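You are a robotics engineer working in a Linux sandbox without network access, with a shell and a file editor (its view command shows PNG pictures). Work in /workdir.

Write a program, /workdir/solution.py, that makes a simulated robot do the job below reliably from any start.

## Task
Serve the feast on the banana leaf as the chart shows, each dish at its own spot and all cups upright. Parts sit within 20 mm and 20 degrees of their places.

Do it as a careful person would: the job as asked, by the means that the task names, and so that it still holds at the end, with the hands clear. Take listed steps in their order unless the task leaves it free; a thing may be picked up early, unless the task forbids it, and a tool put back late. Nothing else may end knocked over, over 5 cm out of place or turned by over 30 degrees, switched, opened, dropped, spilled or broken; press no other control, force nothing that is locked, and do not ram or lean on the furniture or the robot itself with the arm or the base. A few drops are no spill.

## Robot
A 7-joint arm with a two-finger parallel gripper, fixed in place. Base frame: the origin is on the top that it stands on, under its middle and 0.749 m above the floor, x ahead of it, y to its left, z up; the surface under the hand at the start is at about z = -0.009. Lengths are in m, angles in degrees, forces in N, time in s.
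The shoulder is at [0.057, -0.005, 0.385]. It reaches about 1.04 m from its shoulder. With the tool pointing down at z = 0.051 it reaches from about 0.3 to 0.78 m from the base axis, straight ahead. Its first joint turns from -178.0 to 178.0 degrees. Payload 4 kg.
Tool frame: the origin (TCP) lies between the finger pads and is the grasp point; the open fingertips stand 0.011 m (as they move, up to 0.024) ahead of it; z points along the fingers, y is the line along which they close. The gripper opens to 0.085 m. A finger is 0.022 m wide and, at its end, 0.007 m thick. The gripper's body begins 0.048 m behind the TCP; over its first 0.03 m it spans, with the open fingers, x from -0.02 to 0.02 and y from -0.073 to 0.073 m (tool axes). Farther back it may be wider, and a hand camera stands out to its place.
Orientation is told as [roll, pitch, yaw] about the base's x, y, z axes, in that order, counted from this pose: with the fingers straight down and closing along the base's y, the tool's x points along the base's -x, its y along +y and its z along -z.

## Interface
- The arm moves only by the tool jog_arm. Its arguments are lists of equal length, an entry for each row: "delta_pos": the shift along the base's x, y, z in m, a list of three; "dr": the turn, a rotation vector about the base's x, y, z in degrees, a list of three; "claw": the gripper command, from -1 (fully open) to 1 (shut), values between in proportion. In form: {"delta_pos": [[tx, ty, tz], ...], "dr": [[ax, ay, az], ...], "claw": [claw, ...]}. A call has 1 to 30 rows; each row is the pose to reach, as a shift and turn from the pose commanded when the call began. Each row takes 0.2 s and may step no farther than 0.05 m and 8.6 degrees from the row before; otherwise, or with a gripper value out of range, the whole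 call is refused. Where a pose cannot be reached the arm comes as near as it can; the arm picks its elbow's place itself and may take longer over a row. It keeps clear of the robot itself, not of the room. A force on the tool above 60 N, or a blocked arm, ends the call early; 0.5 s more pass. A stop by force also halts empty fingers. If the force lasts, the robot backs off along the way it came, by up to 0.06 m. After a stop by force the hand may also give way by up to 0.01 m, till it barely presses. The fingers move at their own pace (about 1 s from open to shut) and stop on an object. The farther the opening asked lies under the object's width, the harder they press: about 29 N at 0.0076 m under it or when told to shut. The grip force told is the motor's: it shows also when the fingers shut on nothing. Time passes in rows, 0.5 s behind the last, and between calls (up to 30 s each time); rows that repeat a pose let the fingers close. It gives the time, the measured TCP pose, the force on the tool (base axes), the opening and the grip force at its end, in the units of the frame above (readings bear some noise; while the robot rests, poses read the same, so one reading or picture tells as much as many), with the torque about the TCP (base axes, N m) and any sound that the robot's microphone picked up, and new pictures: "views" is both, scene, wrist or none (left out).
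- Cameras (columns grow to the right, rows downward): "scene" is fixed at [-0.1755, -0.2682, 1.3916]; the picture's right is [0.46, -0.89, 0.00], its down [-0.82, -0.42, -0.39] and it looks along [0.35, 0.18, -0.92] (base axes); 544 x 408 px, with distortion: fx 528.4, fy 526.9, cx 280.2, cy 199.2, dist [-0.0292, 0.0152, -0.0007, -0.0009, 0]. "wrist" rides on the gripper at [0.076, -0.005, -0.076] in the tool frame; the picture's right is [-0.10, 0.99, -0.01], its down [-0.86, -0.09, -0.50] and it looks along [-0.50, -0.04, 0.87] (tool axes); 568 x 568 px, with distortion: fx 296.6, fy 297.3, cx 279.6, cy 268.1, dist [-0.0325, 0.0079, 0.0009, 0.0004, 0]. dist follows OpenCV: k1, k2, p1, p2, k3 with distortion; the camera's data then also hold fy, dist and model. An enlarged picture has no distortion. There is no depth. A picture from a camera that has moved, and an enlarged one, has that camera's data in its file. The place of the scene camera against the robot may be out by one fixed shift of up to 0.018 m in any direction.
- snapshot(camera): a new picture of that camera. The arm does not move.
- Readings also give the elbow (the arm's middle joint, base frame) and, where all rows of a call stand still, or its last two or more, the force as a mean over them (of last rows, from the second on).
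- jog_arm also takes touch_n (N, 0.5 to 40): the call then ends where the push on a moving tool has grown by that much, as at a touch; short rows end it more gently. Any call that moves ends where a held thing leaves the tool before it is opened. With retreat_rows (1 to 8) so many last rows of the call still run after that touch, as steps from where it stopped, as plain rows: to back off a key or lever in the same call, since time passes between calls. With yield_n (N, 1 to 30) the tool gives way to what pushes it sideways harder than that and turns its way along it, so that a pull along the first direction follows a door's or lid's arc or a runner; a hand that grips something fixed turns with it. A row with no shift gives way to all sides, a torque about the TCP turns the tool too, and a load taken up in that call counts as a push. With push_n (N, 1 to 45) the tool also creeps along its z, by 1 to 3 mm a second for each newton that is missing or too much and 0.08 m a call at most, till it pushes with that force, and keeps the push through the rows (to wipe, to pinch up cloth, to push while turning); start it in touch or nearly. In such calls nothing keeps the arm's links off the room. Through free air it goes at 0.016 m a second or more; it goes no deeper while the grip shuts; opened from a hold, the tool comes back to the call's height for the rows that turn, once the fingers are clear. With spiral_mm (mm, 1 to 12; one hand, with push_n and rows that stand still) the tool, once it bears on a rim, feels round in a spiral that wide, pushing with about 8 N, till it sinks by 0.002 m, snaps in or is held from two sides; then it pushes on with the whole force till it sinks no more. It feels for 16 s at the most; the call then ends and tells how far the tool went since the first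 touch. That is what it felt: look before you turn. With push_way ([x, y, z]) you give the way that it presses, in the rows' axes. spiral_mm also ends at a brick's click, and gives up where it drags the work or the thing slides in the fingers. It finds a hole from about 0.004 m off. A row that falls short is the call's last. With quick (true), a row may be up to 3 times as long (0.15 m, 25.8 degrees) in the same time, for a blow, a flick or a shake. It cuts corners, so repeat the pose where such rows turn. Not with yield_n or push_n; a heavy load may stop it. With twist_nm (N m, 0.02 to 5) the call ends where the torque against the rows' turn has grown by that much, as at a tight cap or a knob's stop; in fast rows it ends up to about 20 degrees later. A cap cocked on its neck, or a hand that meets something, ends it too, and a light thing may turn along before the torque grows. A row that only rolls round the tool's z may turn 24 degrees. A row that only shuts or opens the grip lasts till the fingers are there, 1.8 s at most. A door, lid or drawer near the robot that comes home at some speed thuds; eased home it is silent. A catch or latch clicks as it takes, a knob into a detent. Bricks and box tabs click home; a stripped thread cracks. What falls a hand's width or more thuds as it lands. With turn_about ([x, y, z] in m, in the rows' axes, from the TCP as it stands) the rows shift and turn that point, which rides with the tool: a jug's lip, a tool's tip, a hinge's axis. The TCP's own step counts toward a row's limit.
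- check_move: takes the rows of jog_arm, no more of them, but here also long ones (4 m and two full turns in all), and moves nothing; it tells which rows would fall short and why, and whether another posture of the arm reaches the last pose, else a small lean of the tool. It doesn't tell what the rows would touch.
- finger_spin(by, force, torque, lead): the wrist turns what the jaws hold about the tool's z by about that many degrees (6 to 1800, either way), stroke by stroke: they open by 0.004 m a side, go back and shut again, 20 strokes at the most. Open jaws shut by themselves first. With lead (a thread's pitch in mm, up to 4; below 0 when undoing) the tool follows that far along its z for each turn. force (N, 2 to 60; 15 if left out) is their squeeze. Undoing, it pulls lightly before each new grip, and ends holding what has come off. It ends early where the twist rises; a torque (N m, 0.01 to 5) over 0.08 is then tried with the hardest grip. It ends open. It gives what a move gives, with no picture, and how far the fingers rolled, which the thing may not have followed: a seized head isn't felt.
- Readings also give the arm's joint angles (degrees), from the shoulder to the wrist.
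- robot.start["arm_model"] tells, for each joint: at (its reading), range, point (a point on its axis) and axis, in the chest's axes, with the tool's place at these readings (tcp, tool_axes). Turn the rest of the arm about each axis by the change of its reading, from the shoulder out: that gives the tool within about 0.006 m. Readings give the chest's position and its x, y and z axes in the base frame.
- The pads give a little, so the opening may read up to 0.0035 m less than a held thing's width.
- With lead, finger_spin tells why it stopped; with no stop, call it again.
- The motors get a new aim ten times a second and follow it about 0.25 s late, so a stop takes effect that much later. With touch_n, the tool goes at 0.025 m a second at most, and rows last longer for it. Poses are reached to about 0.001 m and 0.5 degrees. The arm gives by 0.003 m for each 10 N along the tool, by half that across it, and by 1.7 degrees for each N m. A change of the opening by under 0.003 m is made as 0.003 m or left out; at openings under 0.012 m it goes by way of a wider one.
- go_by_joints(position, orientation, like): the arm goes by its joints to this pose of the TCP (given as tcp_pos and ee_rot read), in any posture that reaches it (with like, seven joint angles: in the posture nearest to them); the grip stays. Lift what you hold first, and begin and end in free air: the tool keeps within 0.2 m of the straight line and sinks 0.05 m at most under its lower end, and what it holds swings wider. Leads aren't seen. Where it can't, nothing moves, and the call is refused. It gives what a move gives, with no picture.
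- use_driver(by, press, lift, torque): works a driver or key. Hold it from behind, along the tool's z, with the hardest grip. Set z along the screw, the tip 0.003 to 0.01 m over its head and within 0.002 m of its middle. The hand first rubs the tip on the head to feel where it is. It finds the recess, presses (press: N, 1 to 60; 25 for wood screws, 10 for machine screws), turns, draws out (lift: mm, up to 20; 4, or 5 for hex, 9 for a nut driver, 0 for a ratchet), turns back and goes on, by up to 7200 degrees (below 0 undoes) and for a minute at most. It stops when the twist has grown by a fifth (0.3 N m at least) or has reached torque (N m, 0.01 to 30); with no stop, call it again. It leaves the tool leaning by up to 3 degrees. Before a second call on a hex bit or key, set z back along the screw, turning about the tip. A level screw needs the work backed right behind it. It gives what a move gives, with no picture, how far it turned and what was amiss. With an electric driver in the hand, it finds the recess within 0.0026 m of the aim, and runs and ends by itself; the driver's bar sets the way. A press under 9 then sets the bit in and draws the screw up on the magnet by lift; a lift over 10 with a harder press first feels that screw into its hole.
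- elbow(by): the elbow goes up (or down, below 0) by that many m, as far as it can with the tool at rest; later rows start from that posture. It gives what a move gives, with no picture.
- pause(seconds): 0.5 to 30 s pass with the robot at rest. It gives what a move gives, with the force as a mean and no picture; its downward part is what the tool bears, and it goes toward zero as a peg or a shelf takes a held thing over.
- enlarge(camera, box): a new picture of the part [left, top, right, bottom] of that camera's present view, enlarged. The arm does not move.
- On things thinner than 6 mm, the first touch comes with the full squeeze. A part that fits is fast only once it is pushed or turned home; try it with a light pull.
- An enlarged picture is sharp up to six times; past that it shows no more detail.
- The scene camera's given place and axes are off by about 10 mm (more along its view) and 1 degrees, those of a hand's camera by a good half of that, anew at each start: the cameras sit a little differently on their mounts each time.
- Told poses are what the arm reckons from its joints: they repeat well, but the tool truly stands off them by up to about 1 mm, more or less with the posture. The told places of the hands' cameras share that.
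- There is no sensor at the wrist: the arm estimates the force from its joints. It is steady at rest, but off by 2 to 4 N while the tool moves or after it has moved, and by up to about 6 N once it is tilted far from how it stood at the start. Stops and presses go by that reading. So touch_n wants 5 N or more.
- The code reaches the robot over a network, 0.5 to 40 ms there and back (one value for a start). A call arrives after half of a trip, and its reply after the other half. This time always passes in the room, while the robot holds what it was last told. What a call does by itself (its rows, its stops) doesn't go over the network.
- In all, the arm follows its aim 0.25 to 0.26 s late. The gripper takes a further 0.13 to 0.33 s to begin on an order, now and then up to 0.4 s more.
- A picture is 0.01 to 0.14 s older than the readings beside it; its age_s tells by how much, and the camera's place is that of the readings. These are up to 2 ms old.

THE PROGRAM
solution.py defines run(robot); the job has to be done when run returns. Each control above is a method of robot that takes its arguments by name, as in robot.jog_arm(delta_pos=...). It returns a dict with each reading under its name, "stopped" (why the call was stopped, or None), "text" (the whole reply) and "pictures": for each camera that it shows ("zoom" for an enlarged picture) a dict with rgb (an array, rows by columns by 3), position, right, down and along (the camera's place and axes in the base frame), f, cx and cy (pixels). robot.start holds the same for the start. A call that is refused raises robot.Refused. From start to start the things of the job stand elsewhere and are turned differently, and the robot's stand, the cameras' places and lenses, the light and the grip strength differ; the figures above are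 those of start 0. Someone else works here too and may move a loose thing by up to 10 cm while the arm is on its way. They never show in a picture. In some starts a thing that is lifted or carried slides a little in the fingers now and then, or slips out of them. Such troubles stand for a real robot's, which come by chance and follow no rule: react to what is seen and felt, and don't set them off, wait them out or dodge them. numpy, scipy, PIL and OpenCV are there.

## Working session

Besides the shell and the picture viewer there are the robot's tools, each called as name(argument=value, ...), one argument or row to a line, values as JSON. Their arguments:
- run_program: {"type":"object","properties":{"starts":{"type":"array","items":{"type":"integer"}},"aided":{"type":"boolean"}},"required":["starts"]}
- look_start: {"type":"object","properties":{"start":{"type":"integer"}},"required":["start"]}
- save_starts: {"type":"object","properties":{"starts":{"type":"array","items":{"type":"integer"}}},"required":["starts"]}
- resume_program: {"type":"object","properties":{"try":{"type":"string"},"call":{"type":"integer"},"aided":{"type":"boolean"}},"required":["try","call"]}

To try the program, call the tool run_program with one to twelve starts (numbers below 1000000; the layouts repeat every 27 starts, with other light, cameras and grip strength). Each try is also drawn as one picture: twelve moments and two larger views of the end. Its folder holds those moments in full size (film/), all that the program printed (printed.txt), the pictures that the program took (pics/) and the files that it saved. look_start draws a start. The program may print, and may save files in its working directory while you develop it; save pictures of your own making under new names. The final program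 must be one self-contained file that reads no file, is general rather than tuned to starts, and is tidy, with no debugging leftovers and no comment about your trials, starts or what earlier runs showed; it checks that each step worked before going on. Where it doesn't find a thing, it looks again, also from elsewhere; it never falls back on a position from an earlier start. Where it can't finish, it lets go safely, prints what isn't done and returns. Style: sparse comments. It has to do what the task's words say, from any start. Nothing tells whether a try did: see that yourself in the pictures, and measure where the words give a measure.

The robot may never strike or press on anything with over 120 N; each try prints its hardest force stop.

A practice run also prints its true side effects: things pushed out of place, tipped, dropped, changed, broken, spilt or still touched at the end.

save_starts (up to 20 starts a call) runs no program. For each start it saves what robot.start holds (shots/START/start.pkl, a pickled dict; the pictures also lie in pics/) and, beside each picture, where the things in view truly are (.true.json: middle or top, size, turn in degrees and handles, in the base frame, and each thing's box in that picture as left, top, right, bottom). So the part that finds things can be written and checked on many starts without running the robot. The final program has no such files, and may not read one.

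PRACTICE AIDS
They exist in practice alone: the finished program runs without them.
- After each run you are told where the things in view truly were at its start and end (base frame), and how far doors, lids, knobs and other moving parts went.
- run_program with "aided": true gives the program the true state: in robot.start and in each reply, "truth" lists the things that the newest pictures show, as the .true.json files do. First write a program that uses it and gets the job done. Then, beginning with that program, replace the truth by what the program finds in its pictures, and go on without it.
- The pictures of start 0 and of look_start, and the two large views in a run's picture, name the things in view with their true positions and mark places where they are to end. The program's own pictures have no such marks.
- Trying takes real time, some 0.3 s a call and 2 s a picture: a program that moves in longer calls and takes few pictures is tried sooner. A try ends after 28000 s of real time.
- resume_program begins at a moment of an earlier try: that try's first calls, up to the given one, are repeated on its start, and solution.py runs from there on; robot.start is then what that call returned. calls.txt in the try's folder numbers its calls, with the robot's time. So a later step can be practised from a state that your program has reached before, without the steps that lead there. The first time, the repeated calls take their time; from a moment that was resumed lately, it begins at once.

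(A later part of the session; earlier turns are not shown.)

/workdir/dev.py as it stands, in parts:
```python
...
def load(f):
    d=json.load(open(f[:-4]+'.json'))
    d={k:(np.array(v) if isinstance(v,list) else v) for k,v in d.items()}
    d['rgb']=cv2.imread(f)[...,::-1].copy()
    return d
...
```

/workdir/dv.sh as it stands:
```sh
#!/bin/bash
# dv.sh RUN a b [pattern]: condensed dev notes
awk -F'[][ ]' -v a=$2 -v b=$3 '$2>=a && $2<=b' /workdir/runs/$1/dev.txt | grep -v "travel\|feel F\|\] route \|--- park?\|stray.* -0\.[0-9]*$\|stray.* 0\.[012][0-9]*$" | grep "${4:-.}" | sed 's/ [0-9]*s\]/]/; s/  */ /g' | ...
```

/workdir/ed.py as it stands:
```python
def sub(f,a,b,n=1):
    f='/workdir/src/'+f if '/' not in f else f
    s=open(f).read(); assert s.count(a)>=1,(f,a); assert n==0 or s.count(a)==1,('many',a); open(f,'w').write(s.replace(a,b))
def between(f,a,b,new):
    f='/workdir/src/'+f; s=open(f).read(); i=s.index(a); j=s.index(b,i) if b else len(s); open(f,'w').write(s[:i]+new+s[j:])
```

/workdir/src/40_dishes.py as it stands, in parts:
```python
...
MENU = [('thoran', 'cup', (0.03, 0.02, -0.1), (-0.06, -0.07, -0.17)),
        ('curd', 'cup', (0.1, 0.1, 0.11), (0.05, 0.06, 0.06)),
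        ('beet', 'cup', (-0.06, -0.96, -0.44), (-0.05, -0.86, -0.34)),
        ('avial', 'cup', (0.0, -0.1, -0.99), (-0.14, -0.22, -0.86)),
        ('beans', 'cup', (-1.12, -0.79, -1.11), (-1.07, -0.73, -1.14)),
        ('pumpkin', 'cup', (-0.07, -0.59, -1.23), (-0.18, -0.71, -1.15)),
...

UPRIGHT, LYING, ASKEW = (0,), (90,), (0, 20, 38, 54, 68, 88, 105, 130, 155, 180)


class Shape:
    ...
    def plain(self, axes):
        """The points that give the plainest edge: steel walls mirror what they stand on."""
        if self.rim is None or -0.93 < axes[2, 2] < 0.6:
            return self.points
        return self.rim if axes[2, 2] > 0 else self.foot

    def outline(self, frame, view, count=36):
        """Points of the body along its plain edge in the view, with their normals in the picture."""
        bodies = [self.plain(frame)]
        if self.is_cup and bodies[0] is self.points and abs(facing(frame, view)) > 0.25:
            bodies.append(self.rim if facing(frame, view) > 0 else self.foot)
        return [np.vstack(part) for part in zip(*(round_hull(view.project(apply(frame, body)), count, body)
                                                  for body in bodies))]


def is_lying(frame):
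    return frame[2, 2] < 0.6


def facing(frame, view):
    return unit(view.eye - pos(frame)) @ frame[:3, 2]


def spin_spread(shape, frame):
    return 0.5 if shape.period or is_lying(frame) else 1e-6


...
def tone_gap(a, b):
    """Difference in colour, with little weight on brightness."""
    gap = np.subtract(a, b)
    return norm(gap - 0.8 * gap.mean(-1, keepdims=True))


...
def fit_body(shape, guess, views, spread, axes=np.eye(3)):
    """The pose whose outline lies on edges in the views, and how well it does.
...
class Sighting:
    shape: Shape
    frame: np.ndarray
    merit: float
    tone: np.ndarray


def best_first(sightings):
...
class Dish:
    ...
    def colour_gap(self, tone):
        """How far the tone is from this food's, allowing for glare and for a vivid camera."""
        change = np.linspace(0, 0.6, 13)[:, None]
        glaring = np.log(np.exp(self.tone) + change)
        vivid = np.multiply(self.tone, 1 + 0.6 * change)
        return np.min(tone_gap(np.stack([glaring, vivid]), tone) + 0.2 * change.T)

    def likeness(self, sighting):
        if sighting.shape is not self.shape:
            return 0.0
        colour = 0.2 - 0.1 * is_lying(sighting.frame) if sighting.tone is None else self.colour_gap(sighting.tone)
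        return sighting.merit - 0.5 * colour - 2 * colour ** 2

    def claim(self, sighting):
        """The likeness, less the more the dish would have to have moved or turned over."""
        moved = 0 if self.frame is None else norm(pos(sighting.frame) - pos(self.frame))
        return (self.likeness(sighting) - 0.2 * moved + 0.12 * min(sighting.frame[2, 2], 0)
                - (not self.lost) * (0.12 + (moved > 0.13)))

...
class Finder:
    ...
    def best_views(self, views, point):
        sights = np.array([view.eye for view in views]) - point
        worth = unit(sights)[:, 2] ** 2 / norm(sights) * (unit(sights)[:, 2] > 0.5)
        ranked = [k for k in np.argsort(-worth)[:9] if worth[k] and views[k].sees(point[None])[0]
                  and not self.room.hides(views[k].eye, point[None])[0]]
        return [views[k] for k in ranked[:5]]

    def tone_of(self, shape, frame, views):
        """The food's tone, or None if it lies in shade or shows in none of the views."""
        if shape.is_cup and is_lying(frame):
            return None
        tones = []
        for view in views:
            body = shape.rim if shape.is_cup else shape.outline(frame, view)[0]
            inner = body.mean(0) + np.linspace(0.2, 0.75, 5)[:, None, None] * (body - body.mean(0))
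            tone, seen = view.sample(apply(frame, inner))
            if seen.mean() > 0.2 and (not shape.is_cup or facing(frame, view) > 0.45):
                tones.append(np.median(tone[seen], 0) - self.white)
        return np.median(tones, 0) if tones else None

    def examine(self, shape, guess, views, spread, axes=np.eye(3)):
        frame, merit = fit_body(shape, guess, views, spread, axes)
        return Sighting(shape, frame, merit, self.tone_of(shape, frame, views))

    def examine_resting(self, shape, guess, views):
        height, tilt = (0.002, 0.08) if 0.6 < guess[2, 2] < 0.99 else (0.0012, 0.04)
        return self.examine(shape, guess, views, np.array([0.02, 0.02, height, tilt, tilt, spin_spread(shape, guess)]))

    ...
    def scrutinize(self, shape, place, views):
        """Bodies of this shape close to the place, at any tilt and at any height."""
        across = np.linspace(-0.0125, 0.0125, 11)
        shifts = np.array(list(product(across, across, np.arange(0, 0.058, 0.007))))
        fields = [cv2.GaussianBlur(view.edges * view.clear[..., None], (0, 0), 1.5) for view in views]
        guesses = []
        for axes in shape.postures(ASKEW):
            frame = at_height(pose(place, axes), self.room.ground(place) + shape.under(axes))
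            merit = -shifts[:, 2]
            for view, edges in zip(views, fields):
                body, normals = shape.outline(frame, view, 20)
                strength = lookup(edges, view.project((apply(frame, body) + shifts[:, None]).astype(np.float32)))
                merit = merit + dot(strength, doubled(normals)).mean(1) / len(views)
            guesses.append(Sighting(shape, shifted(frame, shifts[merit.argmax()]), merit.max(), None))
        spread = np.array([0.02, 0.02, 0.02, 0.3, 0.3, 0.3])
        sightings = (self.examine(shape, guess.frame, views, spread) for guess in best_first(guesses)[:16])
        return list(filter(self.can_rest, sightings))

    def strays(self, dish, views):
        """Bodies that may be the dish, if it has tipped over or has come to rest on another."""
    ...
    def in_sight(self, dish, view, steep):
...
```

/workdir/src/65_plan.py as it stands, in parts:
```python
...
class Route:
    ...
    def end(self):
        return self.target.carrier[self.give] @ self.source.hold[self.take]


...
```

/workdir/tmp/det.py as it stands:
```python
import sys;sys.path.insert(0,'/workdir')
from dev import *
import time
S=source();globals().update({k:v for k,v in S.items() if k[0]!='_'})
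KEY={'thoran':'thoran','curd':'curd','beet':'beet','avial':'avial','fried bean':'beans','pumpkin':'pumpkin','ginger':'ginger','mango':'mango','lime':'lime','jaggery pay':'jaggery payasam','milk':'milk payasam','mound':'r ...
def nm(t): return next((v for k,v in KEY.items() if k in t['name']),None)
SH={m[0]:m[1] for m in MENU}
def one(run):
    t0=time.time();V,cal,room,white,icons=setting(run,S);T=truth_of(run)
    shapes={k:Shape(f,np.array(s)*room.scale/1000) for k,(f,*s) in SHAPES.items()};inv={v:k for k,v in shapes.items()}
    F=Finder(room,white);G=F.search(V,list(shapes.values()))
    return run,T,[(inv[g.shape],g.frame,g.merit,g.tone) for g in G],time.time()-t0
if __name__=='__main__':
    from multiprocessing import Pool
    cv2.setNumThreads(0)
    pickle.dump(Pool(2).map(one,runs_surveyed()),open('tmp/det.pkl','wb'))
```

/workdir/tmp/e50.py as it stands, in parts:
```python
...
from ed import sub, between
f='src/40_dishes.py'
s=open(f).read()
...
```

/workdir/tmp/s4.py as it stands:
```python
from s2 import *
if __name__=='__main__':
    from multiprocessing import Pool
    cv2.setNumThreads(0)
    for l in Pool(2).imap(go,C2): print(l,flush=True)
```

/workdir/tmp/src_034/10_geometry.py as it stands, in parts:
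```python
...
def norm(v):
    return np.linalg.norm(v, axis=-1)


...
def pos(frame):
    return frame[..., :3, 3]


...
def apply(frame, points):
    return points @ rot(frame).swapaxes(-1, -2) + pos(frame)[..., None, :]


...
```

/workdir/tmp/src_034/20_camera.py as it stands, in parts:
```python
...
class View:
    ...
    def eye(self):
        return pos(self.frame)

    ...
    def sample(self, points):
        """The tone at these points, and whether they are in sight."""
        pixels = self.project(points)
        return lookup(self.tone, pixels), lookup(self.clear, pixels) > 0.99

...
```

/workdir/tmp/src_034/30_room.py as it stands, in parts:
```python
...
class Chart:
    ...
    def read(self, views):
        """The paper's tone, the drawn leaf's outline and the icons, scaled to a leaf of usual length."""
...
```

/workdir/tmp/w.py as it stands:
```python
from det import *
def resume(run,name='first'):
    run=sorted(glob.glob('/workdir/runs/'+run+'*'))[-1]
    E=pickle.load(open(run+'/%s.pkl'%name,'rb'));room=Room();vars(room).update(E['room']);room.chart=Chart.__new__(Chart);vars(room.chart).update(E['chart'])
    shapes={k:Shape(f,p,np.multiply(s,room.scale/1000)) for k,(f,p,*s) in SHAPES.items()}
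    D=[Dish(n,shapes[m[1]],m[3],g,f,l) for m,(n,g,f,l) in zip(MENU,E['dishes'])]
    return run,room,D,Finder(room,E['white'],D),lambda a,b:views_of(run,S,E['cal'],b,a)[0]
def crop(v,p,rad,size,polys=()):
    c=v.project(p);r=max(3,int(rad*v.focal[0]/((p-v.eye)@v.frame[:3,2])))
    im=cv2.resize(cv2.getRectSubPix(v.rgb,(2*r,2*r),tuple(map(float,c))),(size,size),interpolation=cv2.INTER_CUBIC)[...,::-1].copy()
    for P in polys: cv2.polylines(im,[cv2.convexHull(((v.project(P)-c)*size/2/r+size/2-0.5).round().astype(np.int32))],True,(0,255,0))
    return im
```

View /workdir/tmp/t.png

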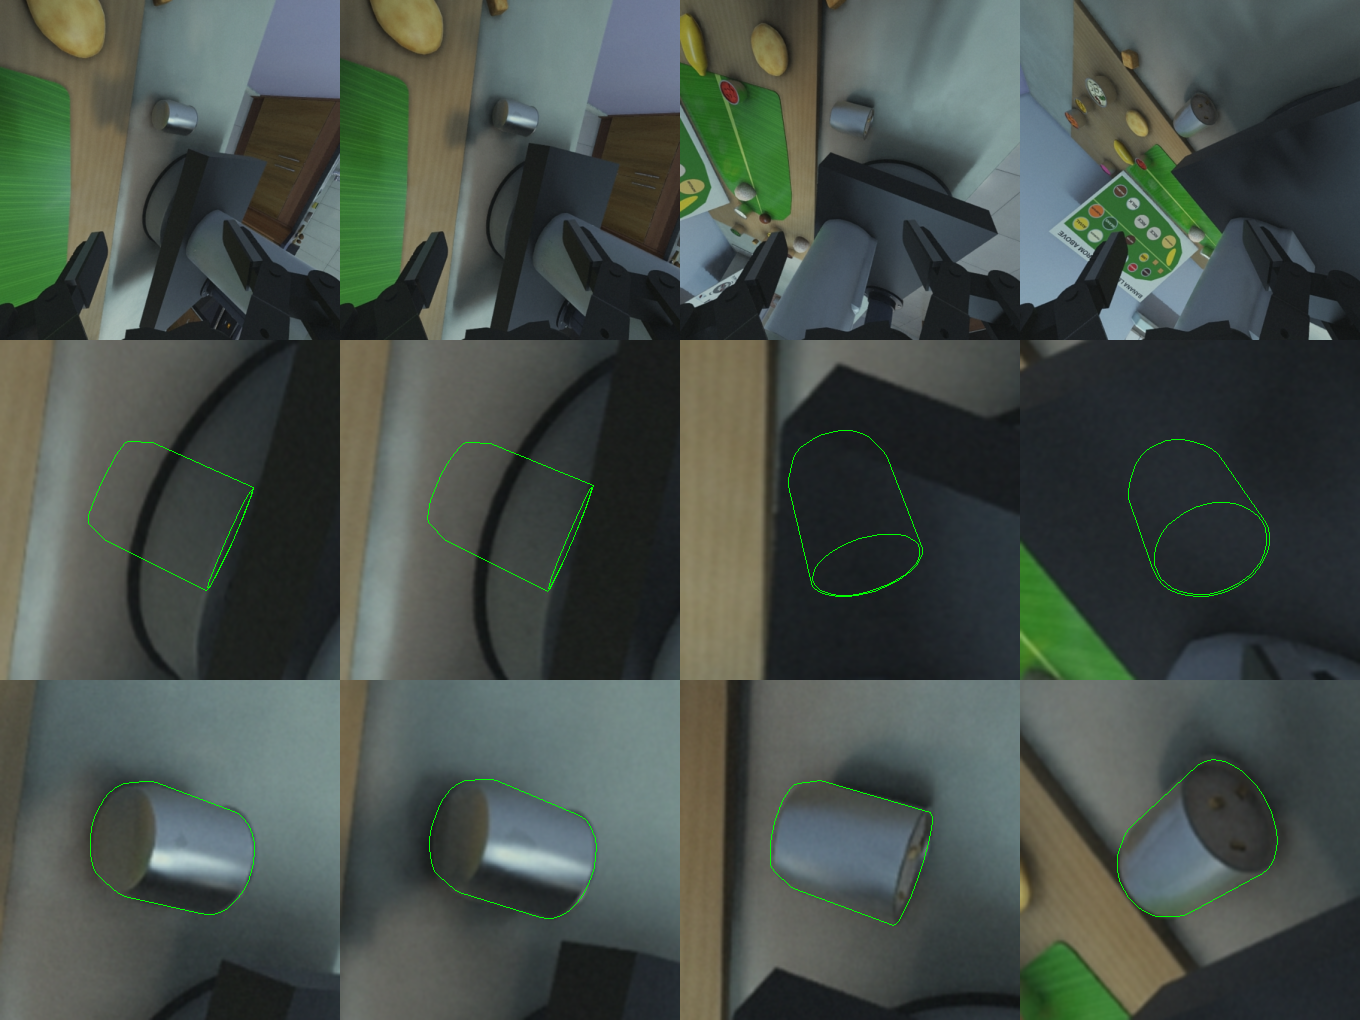

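View /workdir/tmp/t2.png

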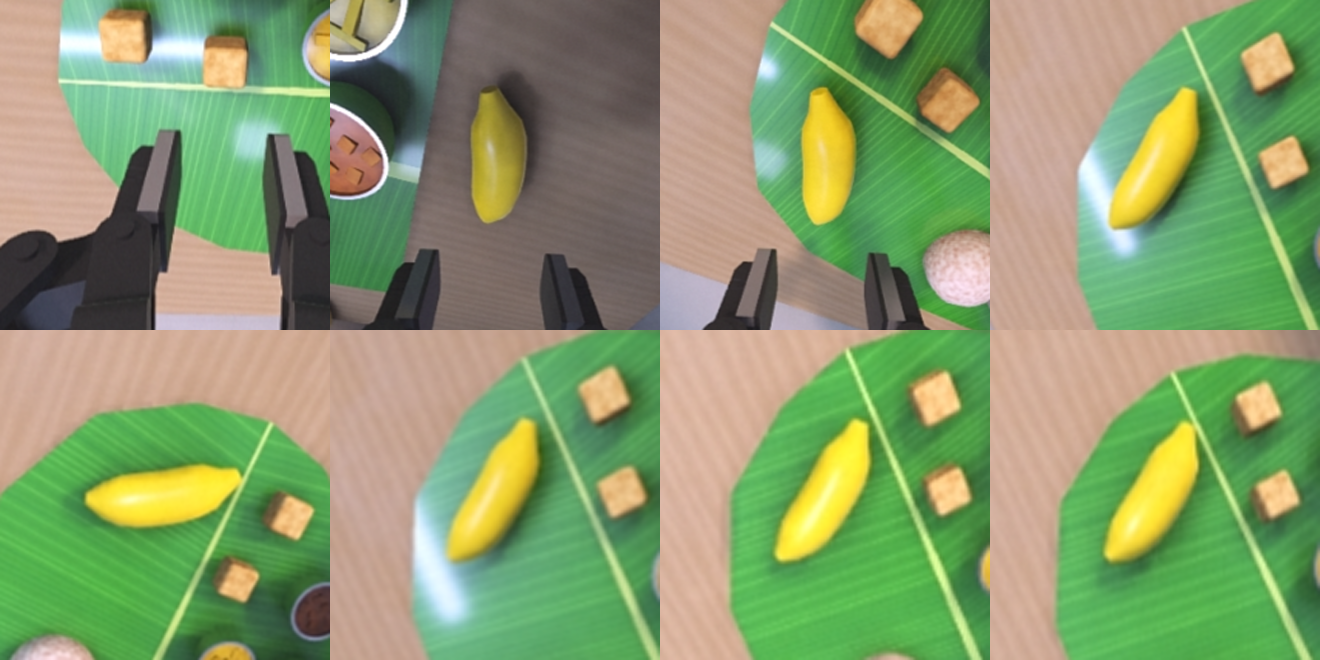

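```bash
cd /workdir
sed -n 1,177p src/20_camera.py | grep -n "def \|log" | head -40; grep -n "def views_of" -A16 dev.py; ls runs/*/first.pkl | sed 's/.*start//;s/\/.*//' | sort -un | tr '\n' ' '; ls runs | sed 's/_start/ /' | awk '{a[$1]=a[$1]" "$2} END{for(k in a) print k":"a[k]}' | sort | head -24 | cut -c1-100
```

```text
3:def lookup(image, pixels):
10:def disc(radius):
14:def greenness(tone):
18:def is_green(tone):
22:def told_tool(reading):
26:def edge_field(tone):
38:    def __init__(self, reading, calibration):
55:    def tone(self):
57:        return np.log(cv2.GaussianBlur(self.rgb.astype(np.float32), (0, 0), 0.6) + 12)
60:    def edges(self):
64:    def eye(self):
67:    def cover(self, points, margin, wholly=True):
73:    def project(self, points):
82:    def local_rays(self, pixels):
87:    def sees(self, points):
90:    def sample(self, points):
96:    def features(self):
111:    def __init__(self, views):
122:    def rays(self, cameras):
127:    def misses(self, cameras):
133:    def green_points(self, cameras):
147:    def __init__(self, kinematics):
151:    def error(self, angles):
156:    def cameras(self, views):
160:    def adjust(self, views):
162:        def misfit(x, tolerance):
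165:            return np.r_[0.5 * np.sign(misses) * np.sqrt(np.log1p(misses ** 2)), x]
26:def views_of(run,S,values=None,upto=10**9,since=1):
27-    V=[];L=log_of(run);cal=S['Calibration'](S['Kinematics'](L[0][2]))
28-    if values is not None: cal.values=values
29-    for k,(n,kw,r) in enumerate(L):
30-        if since<=k<=upto and 'wrist' in r.get('pictures',{}):
31-            p=r['pictures']['wrist'];p['rgb']=cv2.imread(p['file'])[...,::-1].copy()
32-            v=S['View'](r,cal);v.call=k;v.reply=r;V.append(v)
33-    return V,cal
34-def runs_surveyed(): return sorted(glob.glob('/workdir/runs/01[12]_*'))
35-def truth_of(run,upto=10**9):
36-    T=[]
37-    for n,kw,r in log_of(run)[:upto]:
38-        for t in r.get('truth',[]) or []:
39-            if not any(o['name']==t['name'] and np.linalg.norm(np.subtract(o.get('centre',o.get('top')),t.get('centre',t.get('top'))))<0.01 for o in T): T.append(t)
40-    return T
41-def survey(run,S,upto=10**9):
42-    V,cal=views_of(run,S,upto=upto);f=run+'/cal.pkl'
216 217 218 219 220 221 222 223 224 225 226 227 228 229 230 231 232 233 234 235 236 237 238 239 240 241 242 271 272 276 277 278 279 281 283 284 290 294 295 002: 1
004: 0
006: 0
007: 27
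008: 2
009: 2
010: 34 40 41 46
011: 217 229 230 236
012: 222 223 225 227 231 233 239 240 241 242
013: 216 218 219 220
014: 216
015: 216 220
016: 216
017: 216
018: 216
019: 216 218 219
020: 216 219
021: 216 218 243
022: 219
023: 216 218 219
024: 218 219
025: 216 218 219 220 221 226
026: 217 225 227 229 230 236 240 241
027: 220 221 222 223 224 226 228 231 232 233 234 235
```

```bash
cd /workdir && sed -n '/^class View/,/^class Sheet/p' src/20_camera.py | head -80; grep -n "white" src/30_room.py; grep -n "def setting" -A14 dev.py
```

```text
class View:
    """A picture of the hand's camera, with the place from which it was taken."""

    def __init__(self, reading, calibration):
        picture = reading['pictures']['wrist']
        self.rgb = picture['rgb']
        self.focal = np.array([picture['f'], picture.get('fy', picture['f'])])
        self.middle = np.array([picture['cx'], picture['cy']]) - 0.5
        self.lens = np.array(picture.get('dist', np.zeros(5)), float)
        axes = np.c_[picture['right'], picture['down'], picture['along']]
        self.told = pose(picture['position'], turn(turn_vector(axes)))
        self.angles = np.radians(reading['joint angles'])
        self.frame = calibration.cameras([self])[0]
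        self.tool = calibration.error(self.angles) @ told_tool(reading)
        self.clear = np.pad(np.ones(np.subtract(self.rgb.shape[:2], 6), np.float32), 3)
        for corners in hand_parts(reading['gripper_width']):
            if corners[0, 2] > -0.065:
                self.cover(apply(self.tool, corners), 6 if calibration.values.any() else 18)

    @cached_property
    def tone(self):
        """Logarithm of the colours, so that differences do not depend on the light."""
        return np.log(cv2.GaussianBlur(self.rgb.astype(np.float32), (0, 0), 0.6) + 12)

    @cached_property
    def edges(self):
        return edge_field(self.tone) * self.clear[..., None]

    @property
    def eye(self):
        return pos(self.frame)

    def cover(self, points, margin, wholly=True):
        hull = cv2.convexHull(self.project(points).round().astype(np.int32))
        cv2.polylines(self.clear, [hull], True, 0, 2 * margin)
        if wholly:
            cv2.fillConvexPoly(self.clear, hull, 0)

    def project(self, points):
        local = (points - self.eye) @ rot(self.frame)
        depth = np.maximum(local[..., 2], 0.05 * norm(local))
        x, y = local[..., 0] / depth, local[..., 1] / depth
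        k1, k2, p1, p2, k3 = self.lens
        r2 = np.minimum(x * x + y * y, 3)
        gain = 1 + r2 * (k1 + r2 * (k2 + r2 * k3)) + 2 * p1 * y + 2 * p2 * x
        return np.stack([x * gain + p2 * r2, y * gain + p1 * r2], -1) * self.focal + self.middle

    def local_rays(self, pixels):
        bent = ((pixels - self.middle) / self.focal).reshape(-1, 1, 2)
        flat = cv2.undistortPoints(bent, np.eye(3), self.lens)[:, 0]
        return unit(np.c_[flat, np.ones(len(flat))])

    def sees(self, points):
        return lookup(self.clear, self.project(points)) > 0.99

    def sample(self, points):
        """The tone at these points, and whether they are in sight."""
        pixels = self.project(points)
        return lookup(self.tone, pixels), lookup(self.clear, pixels) > 0.99

    @cached_property
    def features(self):
        """Rays and descriptors of key points, and whether each lies amid green."""
        sift = cv2.SIFT_create(900, contrastThreshold=0.02, enable_precise_upscale=True)
        keys, codes = sift.detectAndCompute(cv2.cvtColor(self.rgb, cv2.COLOR_RGB2GRAY),
                                            self.clear.astype(np.uint8))
        if len(keys) < 2:
            return None
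        pixels = np.array([key.pt for key in keys])
        green = cv2.blur(is_green(self.tone).astype(np.float32), (61, 61))
        return self.local_rays(pixels), codes, lookup(green, pixels) > 0.25


class Matches:
    """Key points that were found again in a second view."""

    def __init__(self, views):
        rows = []
        usable = [(k, view.features) for k, view in enumerate(views) if view.features]
        for (i, (rays_i, codes_i, green)), (j, (rays_j, codes_j, _)) in combinations(usable, 2):
120:        white = np.median(tone[cv2.dilate(leaf, disc(3)) == 0], 0)
121:        tone -= white
134:        return white, (hull[:, 0] - middle) * step, icons
48:def setting(run,S,upto=10**9):
49-    V,cal,pts=survey(run,S,upto);room=S['Room']();room.chart=S['Chart'](V,pts);f=run+'/room.pkl'
50-    if not os.path.exists(f):
51-        white,outline,icons=room.chart.read(V);room.measure(V,outline)
52-        pickle.dump((white,[vars(i) for i in icons],{k:v for k,v in vars(room).items() if k!='chart'}),open(f,'wb'))
53-    white,ic,d=pickle.load(open(f,'rb'));vars(room).update(d)
54-    return V,cal,room,white,[S['Icon'](**i) for i in ic]
```

```bash
cd /workdir/tmp && cat > c1.py <<'E'
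from w import *
S['note']=lambda *a:None
def one(r):
    name=os.path.basename(r);out=[]
    run,room,D,F,views=resume(name);V=views(1,10**9)
    c0=pickle.load(open(r+'/first.pkl','rb'))['call']
    moved={}
    for l in open(r+'/dev.txt'):
        if '] held ' in l:
            n=next(m[0] for m in MENU if l.split('] held ')[1].startswith(m[0]));moved.setdefault(n,[]).append(int(l[1:].split()[0]))
    for stage in ('first','end'):
        if stage=='end':
            if not os.path.exists(r+'/end.pkl'): break
            _,_,D,F,_=resume(name,'end')
        for k,d in enumerate(D):
            if d.frame is None or is_lying(d.frame) or d.frame[2,2]<0.9 or (d.lost and d.name!='banana'): continue
            m=moved.get(d.name,[10**9])
            W=[v for v in V if (v.call<m[0] if stage=='first' else v.call>m[-1])]
            multi=F.best_views([v for v in W if v.call<=c0] if stage=='first' else W[-7:],pos(d.frame)) if W else []
            if multi and (t:=F.tone_of(d.shape,d.frame,multi)) is not None: out.append((name[-3:],stage,-1,k,t,F.white,F.examine_resting(d.shape,d.frame,multi).merit))
            for v in W:
                if v.call>c0 and F.in_sight(d,v,0.7):
                    s=F.examine(d.shape,d.frame,[v],np.array([0.01,0.01,1e-6,1e-6,1e-6,spin_spread(d.shape,d.frame)]))
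                    if s.merit>0.7 and s.tone is not None and norm(pos(s.frame)-pos(d.frame))<0.004: out.append((name[-3:],stage,v.call,k,s.tone,F.white,s.merit))
    return out
if __name__=='__main__':
    from multiprocessing import Pool
    cv2.setNumThreads(0);R={}
    for r in sorted(glob.glob('/workdir/runs/*/end.pkl'),reverse=True):
        r=os.path.dirname(r)
        if os.path.basename(r)[:3] in ('026','027','028','034') or r[-3:] not in R: R[r[-3:]]=r
    pickle.dump((R,sum(Pool(2).map(one,list(R.values()),1),[])),open('/workdir/tmp/tones.pkl','wb'));print(len(R))
E
time OMP_NUM_THREADS=1 python3 c1.py
cat > c2.py <<'E'
from w import *
R,T=pickle.load(open('tones.pkl','rb'))
D=[Dish(m[0],m[1],m[3],None) for m in MENU]
print(len(T),'white',np.exp(np.percentile([t[5] for t in T],[0,10,50,90,100],axis=0)).round().tolist())
for k,d in enumerate(D):
    if k and D[k-1].name==d.name: continue
    L=[t for t in T if D[t[3]].name==d.name]
    g=np.array([d.colour_gap(t[4]) for t in L]);riv=np.array([min([e.colour_gap(t[4]) for e in D if e.shape==d.shape and e.name!=d.name],default=9) for t in L])
    multi=np.array([t[2]<0 for t in L]);w=np.argsort(-g)
    print('%-8s n%4d gap'%(d.name[:8],len(L)),np.percentile(g,[50,90,99,100]).round(2),'multi',np.sort(g[multi])[-3:].round(2),'margin',np.sort((riv-g)[multi])[:3].round(2),np.sort(riv-g)[:2].round(2),list(dict.fromkeys(L[i][0] for i in w[:12]))[:3])
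E
python3 c2.py
```

```text
39
10699 white [[164.0, 163.0, 174.0], [171.0, 183.0, 185.0], [191.0, 197.0, 214.0], [224.0, 237.0, 238.0], [238.0, 256.0, 263.0]]
thoran   n 542 gap [0.05 0.13 0.21 0.29] multi [0.12 0.13 0.13] margin [0.04 0.04 0.05] [-0.06 -0.02] ['221', '242', '238']
curd     n 663 gap [0.03 0.08 0.14 0.17] multi [0.08 0.09 0.1 ] margin [-0.01 -0.    0.01] [-0.08 -0.04] ['220', '235', '242']
beet     n 616 gap [0.08 0.14 0.19 0.22] multi [0.1  0.11 0.13] margin [0.31 0.35 0.37] [0.11 0.12] ['284', '238', '222']
avial    n 535 gap [0.08 0.13 0.17 0.22] multi [0.14 0.14 0.18] margin [0.17 0.18 0.18] [0.11 0.11] ['217', '224', '271']
beans    n 629 gap [0.05 0.09 0.15 0.21] multi [0.1  0.11 0.19] margin [0.2  0.23 0.26] [0.13 0.13] ['278', '231', '242']
pumpkin  n 581 gap [0.08 0.14 0.2  0.23] multi [0.18 0.21 0.22] margin [0.14 0.16 0.19] [0.07 0.08] ['294', '278', '224']
ginger   n 692 gap [0.1  0.19 0.25 0.27] multi [0.15 0.16 0.24] margin [0.04 0.16 0.16] [0.02 0.03] ['278']
mango    n 762 gap [0.11 0.18 0.23 0.28] multi [0.17 0.17 0.2 ] margin [0.3  0.32 0.32] [0.09 0.1 ] ['242', '278', '295']
lime     n 738 gap [0.09 0.25 0.31 0.33] multi [0.21 0.23 0.29] margin [0.17 0.25 0.35] [0.06 0.17] ['278', '272']
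jaggery  n 422 gap [0.08 0.16 0.23 0.27] multi [0.14 0.16 0.2 ] margin [0.04 0.15 0.21] [-0.22 -0.21] ['233', '272', '284']
milk pay n 447 gap [0.03 0.07 0.1  0.14] multi [0.07 0.08 0.09] margin [0.1  0.13 0.13] [0.1 0.1] ['242', '277', '281']
rice     n1056 gap [0.04 0.11 0.16 0.19] multi [0.11 0.14 0.17] margin [8.83 8.86 8.89] [8.81 8.82] ['278', '276', '236']
pappadam n 599 gap [0.05 0.11 0.16 0.2 ] multi [0.12 0.13 0.13] margin [8.87 8.87 8.88] [8.8 8.8] ['278', '272', '281']
fritter  n 701 gap [0.05 0.1  0.2  0.26] multi [0.18 0.2  0.24] margin [8.76 8.8  8.82] [8.74 8.76] ['295', '271', '235']
chunk    n1111 gap [0.04 0.15 0.19 0.26] multi [0.13 0.15 0.15] margin [8.85 8.85 8.87] [8.74 8.75] ['278', '242', '271']
banana   n 605 gap [0.08 0.18 0.27 0.35] multi [0.19 0.22 0.26] margin [8.74 8.78 8.81] [8.65 8.7 ] ['229']
real	2m24.809s
user	4m16.084s
sys	0m25.087s
```

```bash
cd /workdir/tmp && cat > c3.py <<'E'
from w import *
R,T=pickle.load(open('tones.pkl','rb'))
im=np.full((900,1500,3),255,np.uint8);rng=np.random.default_rng(3)
names=list(dict.fromkeys(m[0] for m in MENU));col={n:tuple(int(x) for x in cv2.cvtColor(np.uint8([[[k*67%180,255,140+100*(k%2)]]]),cv2.COLOR_HSV2BGR)[0,0]) for k,n in enumerate(names)}
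P=lambda t:(int(330+420*(t[0]-t[1])),int(620-380*(t[1]-t[2])))
Q=lambda t:(int(1250+500*(t[0]-t[2])-100),int(450-800*np.mean(t)))
for i in rng.permutation(len(T)):
    t=T[i];n=MENU[t[3]][0];cv2.circle(im,P(t[4]),3 if t[2]<0 else 1,col[n],-1)
    if n in('thoran','curd'): cv2.circle(im,Q(t[4]),4 if t[2]<0 else 1,col[n],-1)
for m in MENU: cv2.drawMarker(im,P(m[3]),(0,0,0),0,14,2);cv2.putText(im,m[0][:7],P(m[3]),0,0.6,(0,0,0),1,16)
cv2.imwrite('t.png',im)
D=[Dish(m[0],m[1],m[3],None) for m in MENU];c=lambda d,t:0.5*d.colour_gap(t)+2*d.colour_gap(t)**2
M=[]
for r in R:
    for st in('first','end'):
        L={t[3]:t[4] for t in T if t[0]==r and t[1]==st and t[2]<0}
        if 0 in L and 1 in L: M.append((round(c(D[0],L[1])+c(D[1],L[0])-c(D[0],L[0])-c(D[1],L[1]),3),r,st))
print([(float(a),b,c) for a,b,c in sorted(M)[:8]])
ims=[]
for _,r,st in sorted(M)[:6]:
    run,room,D2,F,views=resume(os.path.basename(R[r]),st);c0=pickle.load(open(run+'/first.pkl','rb'))['call']
    V=views(1,c0) if st=='first' else views(c0,10**9)[-6:]
    ims.append(np.vstack([crop(F.best_views(V,pos(d.frame))[0],pos(d.frame)+0.012*Z,0.035,200) for d in D2[:2]]))
cv2.imwrite('t2.png',np.hstack(ims))
E
python3 c3.py
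```

```text
[(0.062, '295', 'first'), (0.082, '271', 'first'), (0.085, '281', 'first'), (0.091, '225', 'first'), (0.091, '277', 'first'), (0.093, '276', 'first'), (0.094, '235', 'first'), (0.097, '237', 'end')]
```

View /workdir/tmp/t.png

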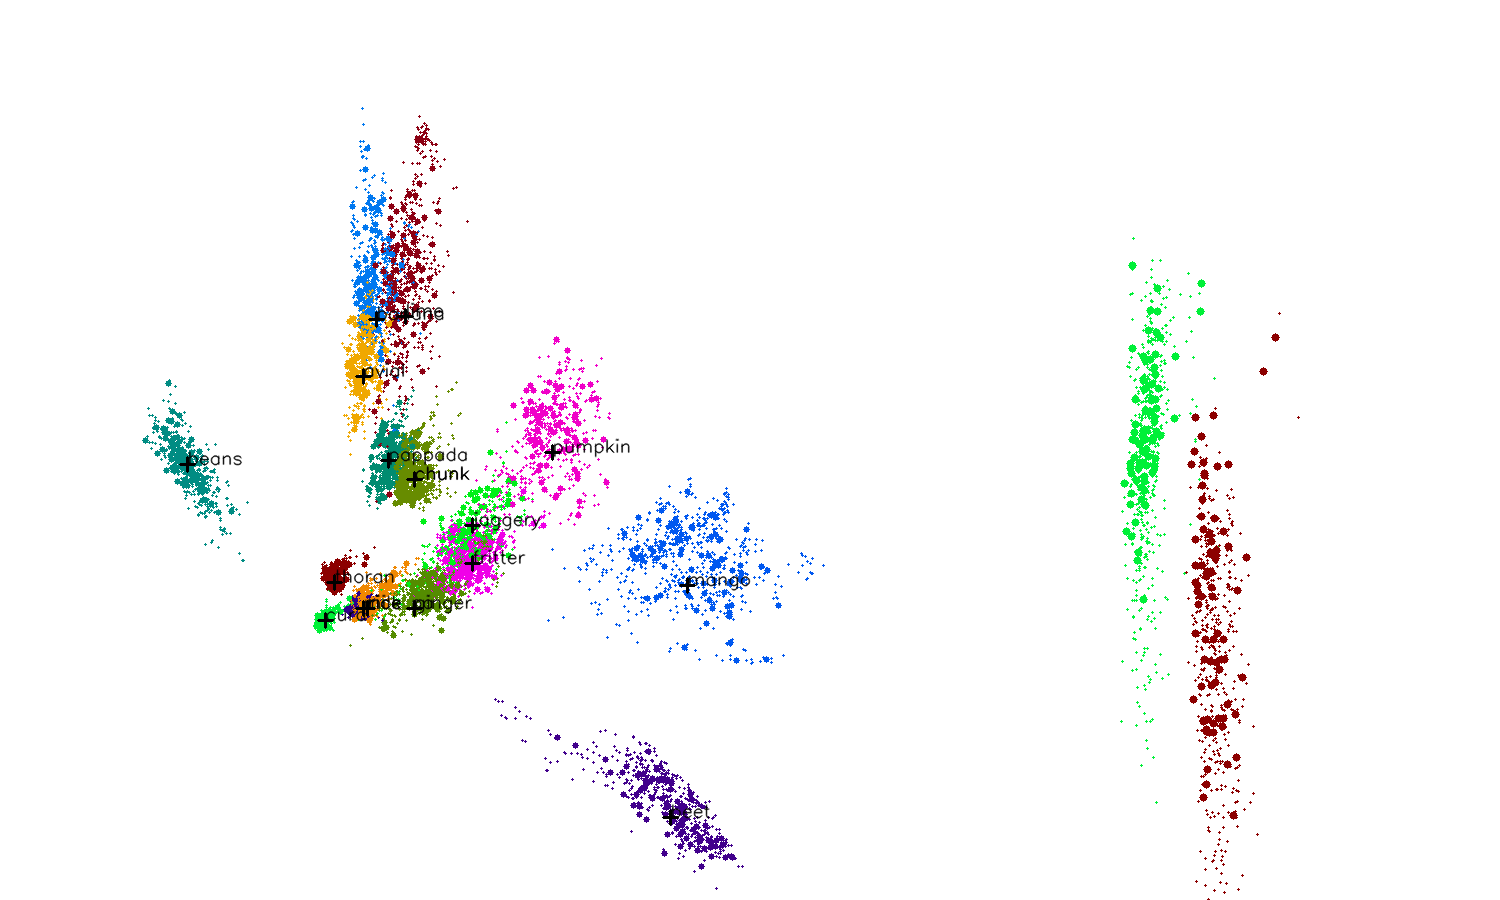

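View /workdir/tmp/t2.png

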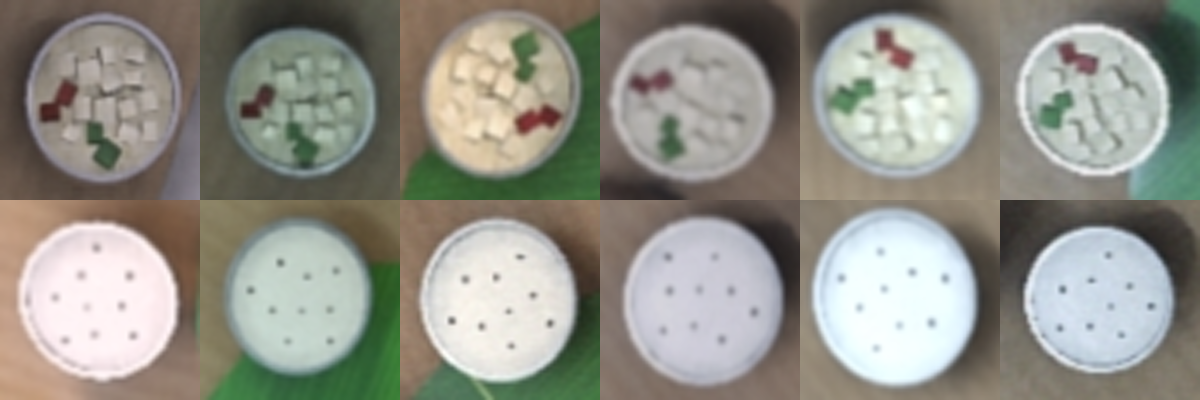

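```bash
cd /workdir/tmp && cat > c4.py <<'E'
from w import *
R,T=pickle.load(open('tones.pkl','rb'))
T+=[('278','end',1,17,np.array(t),0,1) for t in ((0.31,0.16,-1.25),(0.35,0.21,-1.11),(0.36,0.26,-1.06))]
D=[Dish(m[0],m[1],m[3],None) for m in MENU]
def new(d,tone,v=0.55,c=0.15):
    change=np.linspace(0,0.6,13)[:,None];colour=np.exp(d.tone)
    looks=np.log([colour+change,colour+v*change*(colour-colour.mean())/(1-v*change)])
    return np.min(tone_gap(looks,tone)+c*change.T)
def new2(d,tone):
    change=np.linspace(0,0.6,13)[:,None];colour=np.exp(d.tone)
    looks=np.log([colour+change,colour+0.8*change*(colour-colour.mean())])
    return np.min(tone_gap(looks,tone)+0.15*change.T)
for fn in (Dish.colour_gap,new2):
  o=[]
  for k,d in enumerate(D):
    if k and D[k-1].name==d.name: continue
    L=[t for t in T if D[t[3]].name==d.name]
    g=np.array([fn(d,t[4]) for t in L]);riv=np.array([min([fn(e,t[4]) for e in D if e.shape==d.shape and e.name!=d.name],default=9) for t in L])
    multi=np.array([t[2]<0 for t in L])
    o.append('%s %.2f/%.2f/%.2f m%.2f'%(d.name[:5],*np.percentile(g,[50,99,100]),min((riv-g)[multi].min(),1)))
  print(' | '.join(o))
print([(d.name[:5],np.median([t[4] for t in T if t[3]==k and t[2]<0],0).round(2).tolist()) for k,d in enumerate(D) if d.name in('lime','banana','pumpkin','mango')])
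E
python3 c4.py | sed 's/\([0-9]\.[0-9][0-9]\)[0-9]*/\1/g'
```

```text
thora 0.05/0.21/0.29 m0.04 | curd 0.03/0.14/0.17 m-0.01 | beet 0.08/0.19/0.22 m0.31 | avial 0.08/0.17/0.22 m0.17 | beans 0.05/0.15/0.21 m0.20 | pumpk 0.08/0.20/0.23 m0.14 | ginge 0.10/0.25/0.27 m0.04 | mango 0.11/0.23/0.28 m0.30 | lime 0.09/0.31/0.33 m0.17 | jagge 0.08/0.23/0.27 m0.04 | milk  0.03/0.10/0.14 m0.10 | rice 0.04/0.16/0.19 m1.00 | pappa 0.05/0.16/0.20 m1.00 | fritt 0.05/0.20/0.26 m1.00 | chunk 0.04/0.19/0.26 m1.00 | banan 0.08/0.29/0.42 m1.00
thora 0.05/0.21/0.29 m0.05 | curd 0.03/0.14/0.17 m-0.02 | beet 0.07/0.19/0.22 m0.32 | avial 0.06/0.16/0.22 m0.17 | beans 0.05/0.15/0.21 m0.20 | pumpk 0.07/0.17/0.18 m0.14 | ginge 0.10/0.25/0.27 m0.03 | mango 0.10/0.21/0.28 m0.31 | lime 0.07/0.19/0.22 m0.17 | jagge 0.07/0.22/0.26 m0.05 | milk  0.03/0.10/0.14 m0.08 | rice 0.04/0.16/0.19 m1.00 | pappa 0.05/0.14/0.16 m1.00 | fritt 0.05/0.16/0.22 m1.00 | chunk 0.04/0.17/0.20 m1.00 | banan 0.06/0.17/0.22 m1.00
[('pumpk', [-0.20, -0.75, -1.24]), ('mango', [-0.23, -1.12, -1.26]), ('lime', [-0.12, -0.28, -1.24]), ('banan', [-0.05, -0.15, -1.05])]
```

```bash
cd /workdir && cat > tmp/e51.py <<'E'
import sys; sys.path.insert(0,'/workdir')
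from ed import sub
f='src/40_dishes.py'
sub(f,'''        change = np.linspace(0, 0.6, 13)[:, None]
        glaring = np.log(np.exp(self.tone) + change)
        vivid = np.multiply(self.tone, 1 + 0.6 * change)
        return np.min(tone_gap(np.stack([glaring, vivid]), tone) + 0.2 * change.T)
''','''        colour, change = np.exp(self.tone), np.linspace(0, 0.6, 13)[:, None]
        glaring, vivid = colour + change, colour + 0.8 * change * (colour - colour.mean())
        return np.min(tone_gap(np.log([glaring, vivid]), tone) + 0.15 * change.T)
''')
sub(f,'''        return sighting.merit - 0.5 * colour - 2 * colour ** 2
''','''        return sighting.merit - 0.5 * colour - 2 * colour ** 2 + GARNISHED.get(self.name, 0) * sighting.garnish
''')
sub(f,'''    merit: float
    tone: np.ndarray
''','''    merit: float
    tone: np.ndarray = None
    garnish: float = 0.0
''')
sub(f,"merit.max(), None))","merit.max()))")
sub(f,'''
UPRIGHT, LYING''','''
# The two pale curries differ most in that one has red and green bits in it.
GARNISHED = {'thoran': 1, 'curd': -1}

UPRIGHT, LYING''')
s=open(f).read()
a=s.index("    def tone_of(");b=s.index("    def examine_resting(")
s=s[:a]+'''    def looks(self, shape, frame, views):
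        """The food's tone and how much garnish it has; no tone if it lies in shade or is out of sight."""
        tones, mottles = [], []
        for view in views:
            body = shape.rim if shape.is_cup else shape.outline(frame, view)[0]
            inner = body.mean(0) + np.linspace(0.2, 0.75, 5)[:, None, None] * (body - body.mean(0))
            tone, seen = view.sample(apply(frame, inner))
            if seen.mean() > 0.2 and not (shape.is_cup and (is_lying(frame) or facing(frame, view) < 0.45)):
                tones.append(np.median(tone[seen], 0) - self.white)
                mottles.append(np.std(tone[seen] @ (1, -1, 0)))
        return (np.median(tones, 0), min(np.median(mottles), 0.1) - 0.05) if tones else (None, 0.0)

    def examine(self, shape, guess, views, spread, axes=np.eye(3)):
        frame, merit = fit_body(shape, guess, views, spread, axes)
        return Sighting(shape, frame, merit, *self.looks(shape, frame, views))

'''+s[b:]
open(f,'w').write(s)
E
python3 tmp/e51.py && ./build.sh; cd tmp; cat > c5.py <<'E'
from w import *
S['note']=lambda *a:None
R,T=pickle.load(open('tones.pkl','rb'));G=[]
for r in R:
    run,room,D,F,views=resume(os.path.basename(R[r]));c0=pickle.load(open(run+'/first.pkl','rb'))['call'];V=views(1,c0)
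    G.append([F.looks(d.shape,d.frame,F.best_views(V,pos(d.frame)))[1] for d in D[:2]])
print(np.percentile(G,[0,10,50,90,100],axis=0).round(3).T)
# lying tumblers in natural starts: merits
for name,k in (('034_start271',10),('034_start279',None),('030_start217',None),('030_start225',None),('030_start240',None),('034_start294',None)):
    run,room,D,F,views=resume(name);c0=pickle.load(open(run+'/first.pkl','rb'))['call']
    d=D[k] if k else next(d for d in D if is_lying(d.frame))
    st=[int(l[1:].split()[0]) for l in open(run+'/dev.txt') if '] stray' in l][0]
    d.lost=True;d.frame=None
    for V in (views(1,st),views(st+1,c0)):
        print(name,len(V),' | '.join('%s %s m%.2f c%.2f'%(pos(s.frame).round(3),s.frame[:3,2].round(2),s.merit,d.claim(s)) for s in F.strays(d,V)))
E
OMP_NUM_THREADS=1 python3 c5.py; cat s1.py | head -50
```

```text
2040 solution.py
[[ 0.002  0.012  0.033  0.049  0.05 ]
 [-0.048 -0.047 -0.046 -0.043 -0.037]]
034_start271 18 [ 0.113 -0.163  0.018] [-1.   -0.05 -0.05] m0.68 c0.60 | [ 0.109 -0.188  0.027] [0.08 0.67 0.74] m0.52 c0.39 | [0.479 0.203 0.042] [ 0.65 -0.38  0.66] m0.43 c0.38
034_start271 4 [ 0.124 -0.034  0.028] [-0.64  0.17  0.75] m0.97 c0.79 | [ 0.124 -0.051  0.031] [-0.63  0.15  0.76] m0.88 c0.70 | [ 0.113 -0.163  0.02 ] [-1.   -0.05  0.01] m0.73 c0.66
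034_start279 18 [ 0.418 -0.553  0.022] [ 0.02 -1.   -0.02] m0.79 c0.72 | [0.111 0.157 0.018] [-0.14  0.99 -0.03] m0.40 c0.32 | [0.12  0.166 0.027] [0.98 0.06 0.16] m0.37 c0.30
034_start279 4 [ 0.418 -0.553  0.021] [ 0.03 -1.   -0.03] m0.87 c0.80 | [ 0.405 -0.557  0.031] [0.83 0.03 0.56] m0.40 c0.33 | [ 0.445 -0.558  0.022] [1.   0.02 0.08] m0.26 c0.19
030_start217 18 [ 0.115 -0.164  0.019] [-0.99 -0.1  -0.02] m0.71 c0.64 | [ 0.114 -0.177  0.027] [-0.93 -0.15  0.34] m0.48 c0.41 | [ 0.271 -0.134  0.033] [-0.12  0.97 -0.2 ] m0.31 c0.22
030_start217 4 [ 0.116 -0.164  0.02 ] [-0.99 -0.12 -0.01] m0.86 c0.79 | [ 0.097 -0.152  0.021] [ 0.64 -0.6   0.48] m0.35 c0.28 | [ 0.103 -0.169  0.031] [-0.9   0.05 -0.43] m0.36 c0.24
from w import *
import re
KEY={'thoran':'thoran','curd':'curd','beet':'beet','avial':'avial','beans':'fried bean','pumpkin':'pumpkin','ginger':'ginger','mango':'mango','lime':'lime','jaggery payasam':'jaggery pay','milk payasam':'milk','rice':'mound','pappadam':'papp','fritter':'fritter','chunk':'chunk','banana':'small banana'}
def state(run,a,b,name,p):
    """dishes placed by the truth (or by the log), the named one lost"""
    run,room,D,F,views=resume(run);L=log_of(run);txt=open(run+'/dev.txt').read()
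    T=[t for _,_,r in L[a:b+1] for t in r.get('truth') or []];used=[]
    held=[n for k,n in re.findall(r'\[(\d+) \d+s\] held ([a-z ]+) 0',txt) if int(k)<a]
    me=[d for d in D if d.name==name][-1]
    for d in D:
        if d is me: d.lost=True;d.frame=None;continue
        c=[t for t in T if KEY[d.name] in t['name'] and norm(np.subtract(t['centre'],p))>0.003 and all(norm(np.subtract(t['centre'],u))>0.01 for u in used)]
        if c and c[0]['tilt']<5: d.frame=pose(c[0]['centre'],about(Z,np.radians(c[0]['yaw'])));used.append(c[0]['centre'])
        elif d.name in held: d.frame=d.goal
        if d.name in held: held.remove(d.name)
    return F,me,views(a,b)
CASES=[('029_start219',240,250,'pumpkin',[0.461,0.058,0.035],67),('029_start219',251,258,'pumpkin',[0.461,0.058,0.035],67),('029_start219',334,343,'rice',[0.319,-0.064,0.035],102),
('029_start219',436,447,'pumpkin',[0.386,-0.261,0.025],180),('029_start222',249,258,'curd',[0.567,0.01,0.048],0),('029_start222',445,455,'pappadam',[0.318,-0.287,0.031],57),
('029_start222',700,711,'curd',[0.46,-0.167,0.028],68),('029_start235',331,341,'jaggery payasam',[0.581,0.119,0.028],89),('027_start231',290,299,'jaggery payasam',[0.2094,0.507,0.0273],89),
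('028_start217',0,44,'milk payasam',[0.115,-0.164,0.019],89),('028_start217',45,54,'milk payasam',[0.115,-0.164,0.019],89),('026_start225',0,40,'?',[0.418,-0.55,0.022],89),('026_start225',42,51,'?',[0.418,-0.55,0.022],89),('026_start240',0,40,'?',[0.062,0.501,0.013],89),('026_start240',41,49,'?',[0.062,0.501,0.013],89)]
def go(c):
    run,a,b,name,p,tilt=c
    if name=='?':
        t=next(t for _,_,r in log_of(glob.glob('/workdir/runs/'+run)[0])[a:b] for t in r.get('truth') or [] if norm(np.subtract(t['centre'],p))<0.004);name='milk payasam' if 'milk' in t['name'] else 'jaggery payasam';tilt=t['tilt']
    F,d,V=state(run,a,b,name,p);t0=time.time();R=F.strays(d,V);o=[]
    for s in R:
        if all(norm(pos(s.frame)-pos(q.frame))>0.01 or s.frame[:3,2]@q.frame[:3,2]<0.9 for q in o): o.append(s)
    return '%s %d %s T%d V%d %.0fs '%(run[-3:],a,name[:5],tilt,len(V),time.time()-t0)+' | '.join('e%.0f t%.0f a%.0f m%.2f l%.2f'%(1000*norm(pos(s.frame)-p),np.degrees(np.arccos(s.frame[2,2])),np.degrees(bearing(s.frame[:3,2])),s.merit,d.likeness(s)) for s in o[:3])
if __name__=='__main__':
    from multiprocessing import Pool
    cv2.setNumThreads(0)
    for l in Pool(2).imap(go,[CASES[int(k)] for k in sys.argv[1:]] or CASES): print(l,flush=True)Traceback (most recent call last):
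  File "/workdir/tmp/c5.py", line 11, in <module>
    d=D[k] if k else next(d for d in D if is_lying(d.frame))
                     ~~~~^^^^^^^^^^^^^^^^^^^^^^^^^^^^^^^^^^^
StopIteration
```

```bash
cd /workdir && cat > tmp/e52.py <<'E'
import sys; sys.path.insert(0,'/workdir')
from ed import sub
f='src/40_dishes.py'
sub(f,'''        return sighting.merit - 0.5 * colour - 2 * colour ** 2 + GARNISHED.get(self.name, 0) * sighting.garnish
''','''        garnish = max(0, -GARNISHED.get(self.name, 0) * sighting.garnish)
        return sighting.merit - 0.5 * colour - 2 * colour ** 2 - 0.07 * garnish
''')
sub(f,"min(np.median(mottles), 0.1) - 0.05)","min(np.median(mottles) / 0.03 - 1, 1))")
sub(f,"    garnish: float = 0.0\n","    garnish: float = 0.0  # from -1 (plain) to 1\n")
sub(f,'''        bodies = [self.plain(frame)]
        if self.is_cup and bodies[0] is self.points and abs(facing(frame, view)) > 0.25:
            bodies.append(self.rim if facing(frame, view) > 0 else self.foot)
''','''        face = facing(frame, view)
        bodies = [self.plain(frame) if abs(face) > 0.4 else self.points]
        if self.is_cup and bodies[0] is self.points and abs(face) > 0.25:
            bodies.append(self.rim if face > 0 else self.foot)
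''')
E
python3 tmp/e52.py && ./build.sh; ./dv.sh 030_start225 0 75 | grep -E "stray|payasam" | cut -c1-150 | head -5; cd tmp; sed -i '/^R,T=/,/^print(np.perc/d; s/030_start225/026_start225/; s/030_start240/026_start240/' c5.py; sed -i "s/if '\] stray' in l\]\[0\]/if '] stray' in l]+[41];st=st[0]/" c5.py;  OMP_NUM_THREADS=1 python3 c5.py | sed 's/\[[^]]*\] m/m/g'; OMP_NUM_THREADS=1 python3 s1.py; OMP_NUM_THREADS=1 python3 s4.py | cut -c1-220
```

```text
2042 solution.py
[40] found jaggery payasam [0.3059 0.1309 0.0408] 0.97 0.31 [ 0. -0.01 1. ]
[40] stray milk payasam [ 0.4193 -0.5483 0.0204] [ 0.07 -0.99 -0.12] 0.55
[51] found milk payasam [ 0.5921 -0.4358 0.0422] 0.99 0.42 [0.52 0.03 0.85]
[51] stray milk payasam [0.1097 0.1737 0.0176] [-0.09 1. -0.01] -1.0
Still running in the background as job /tmp/bash_jobs.1000/44c58c30ff85 (pid 12051).
```

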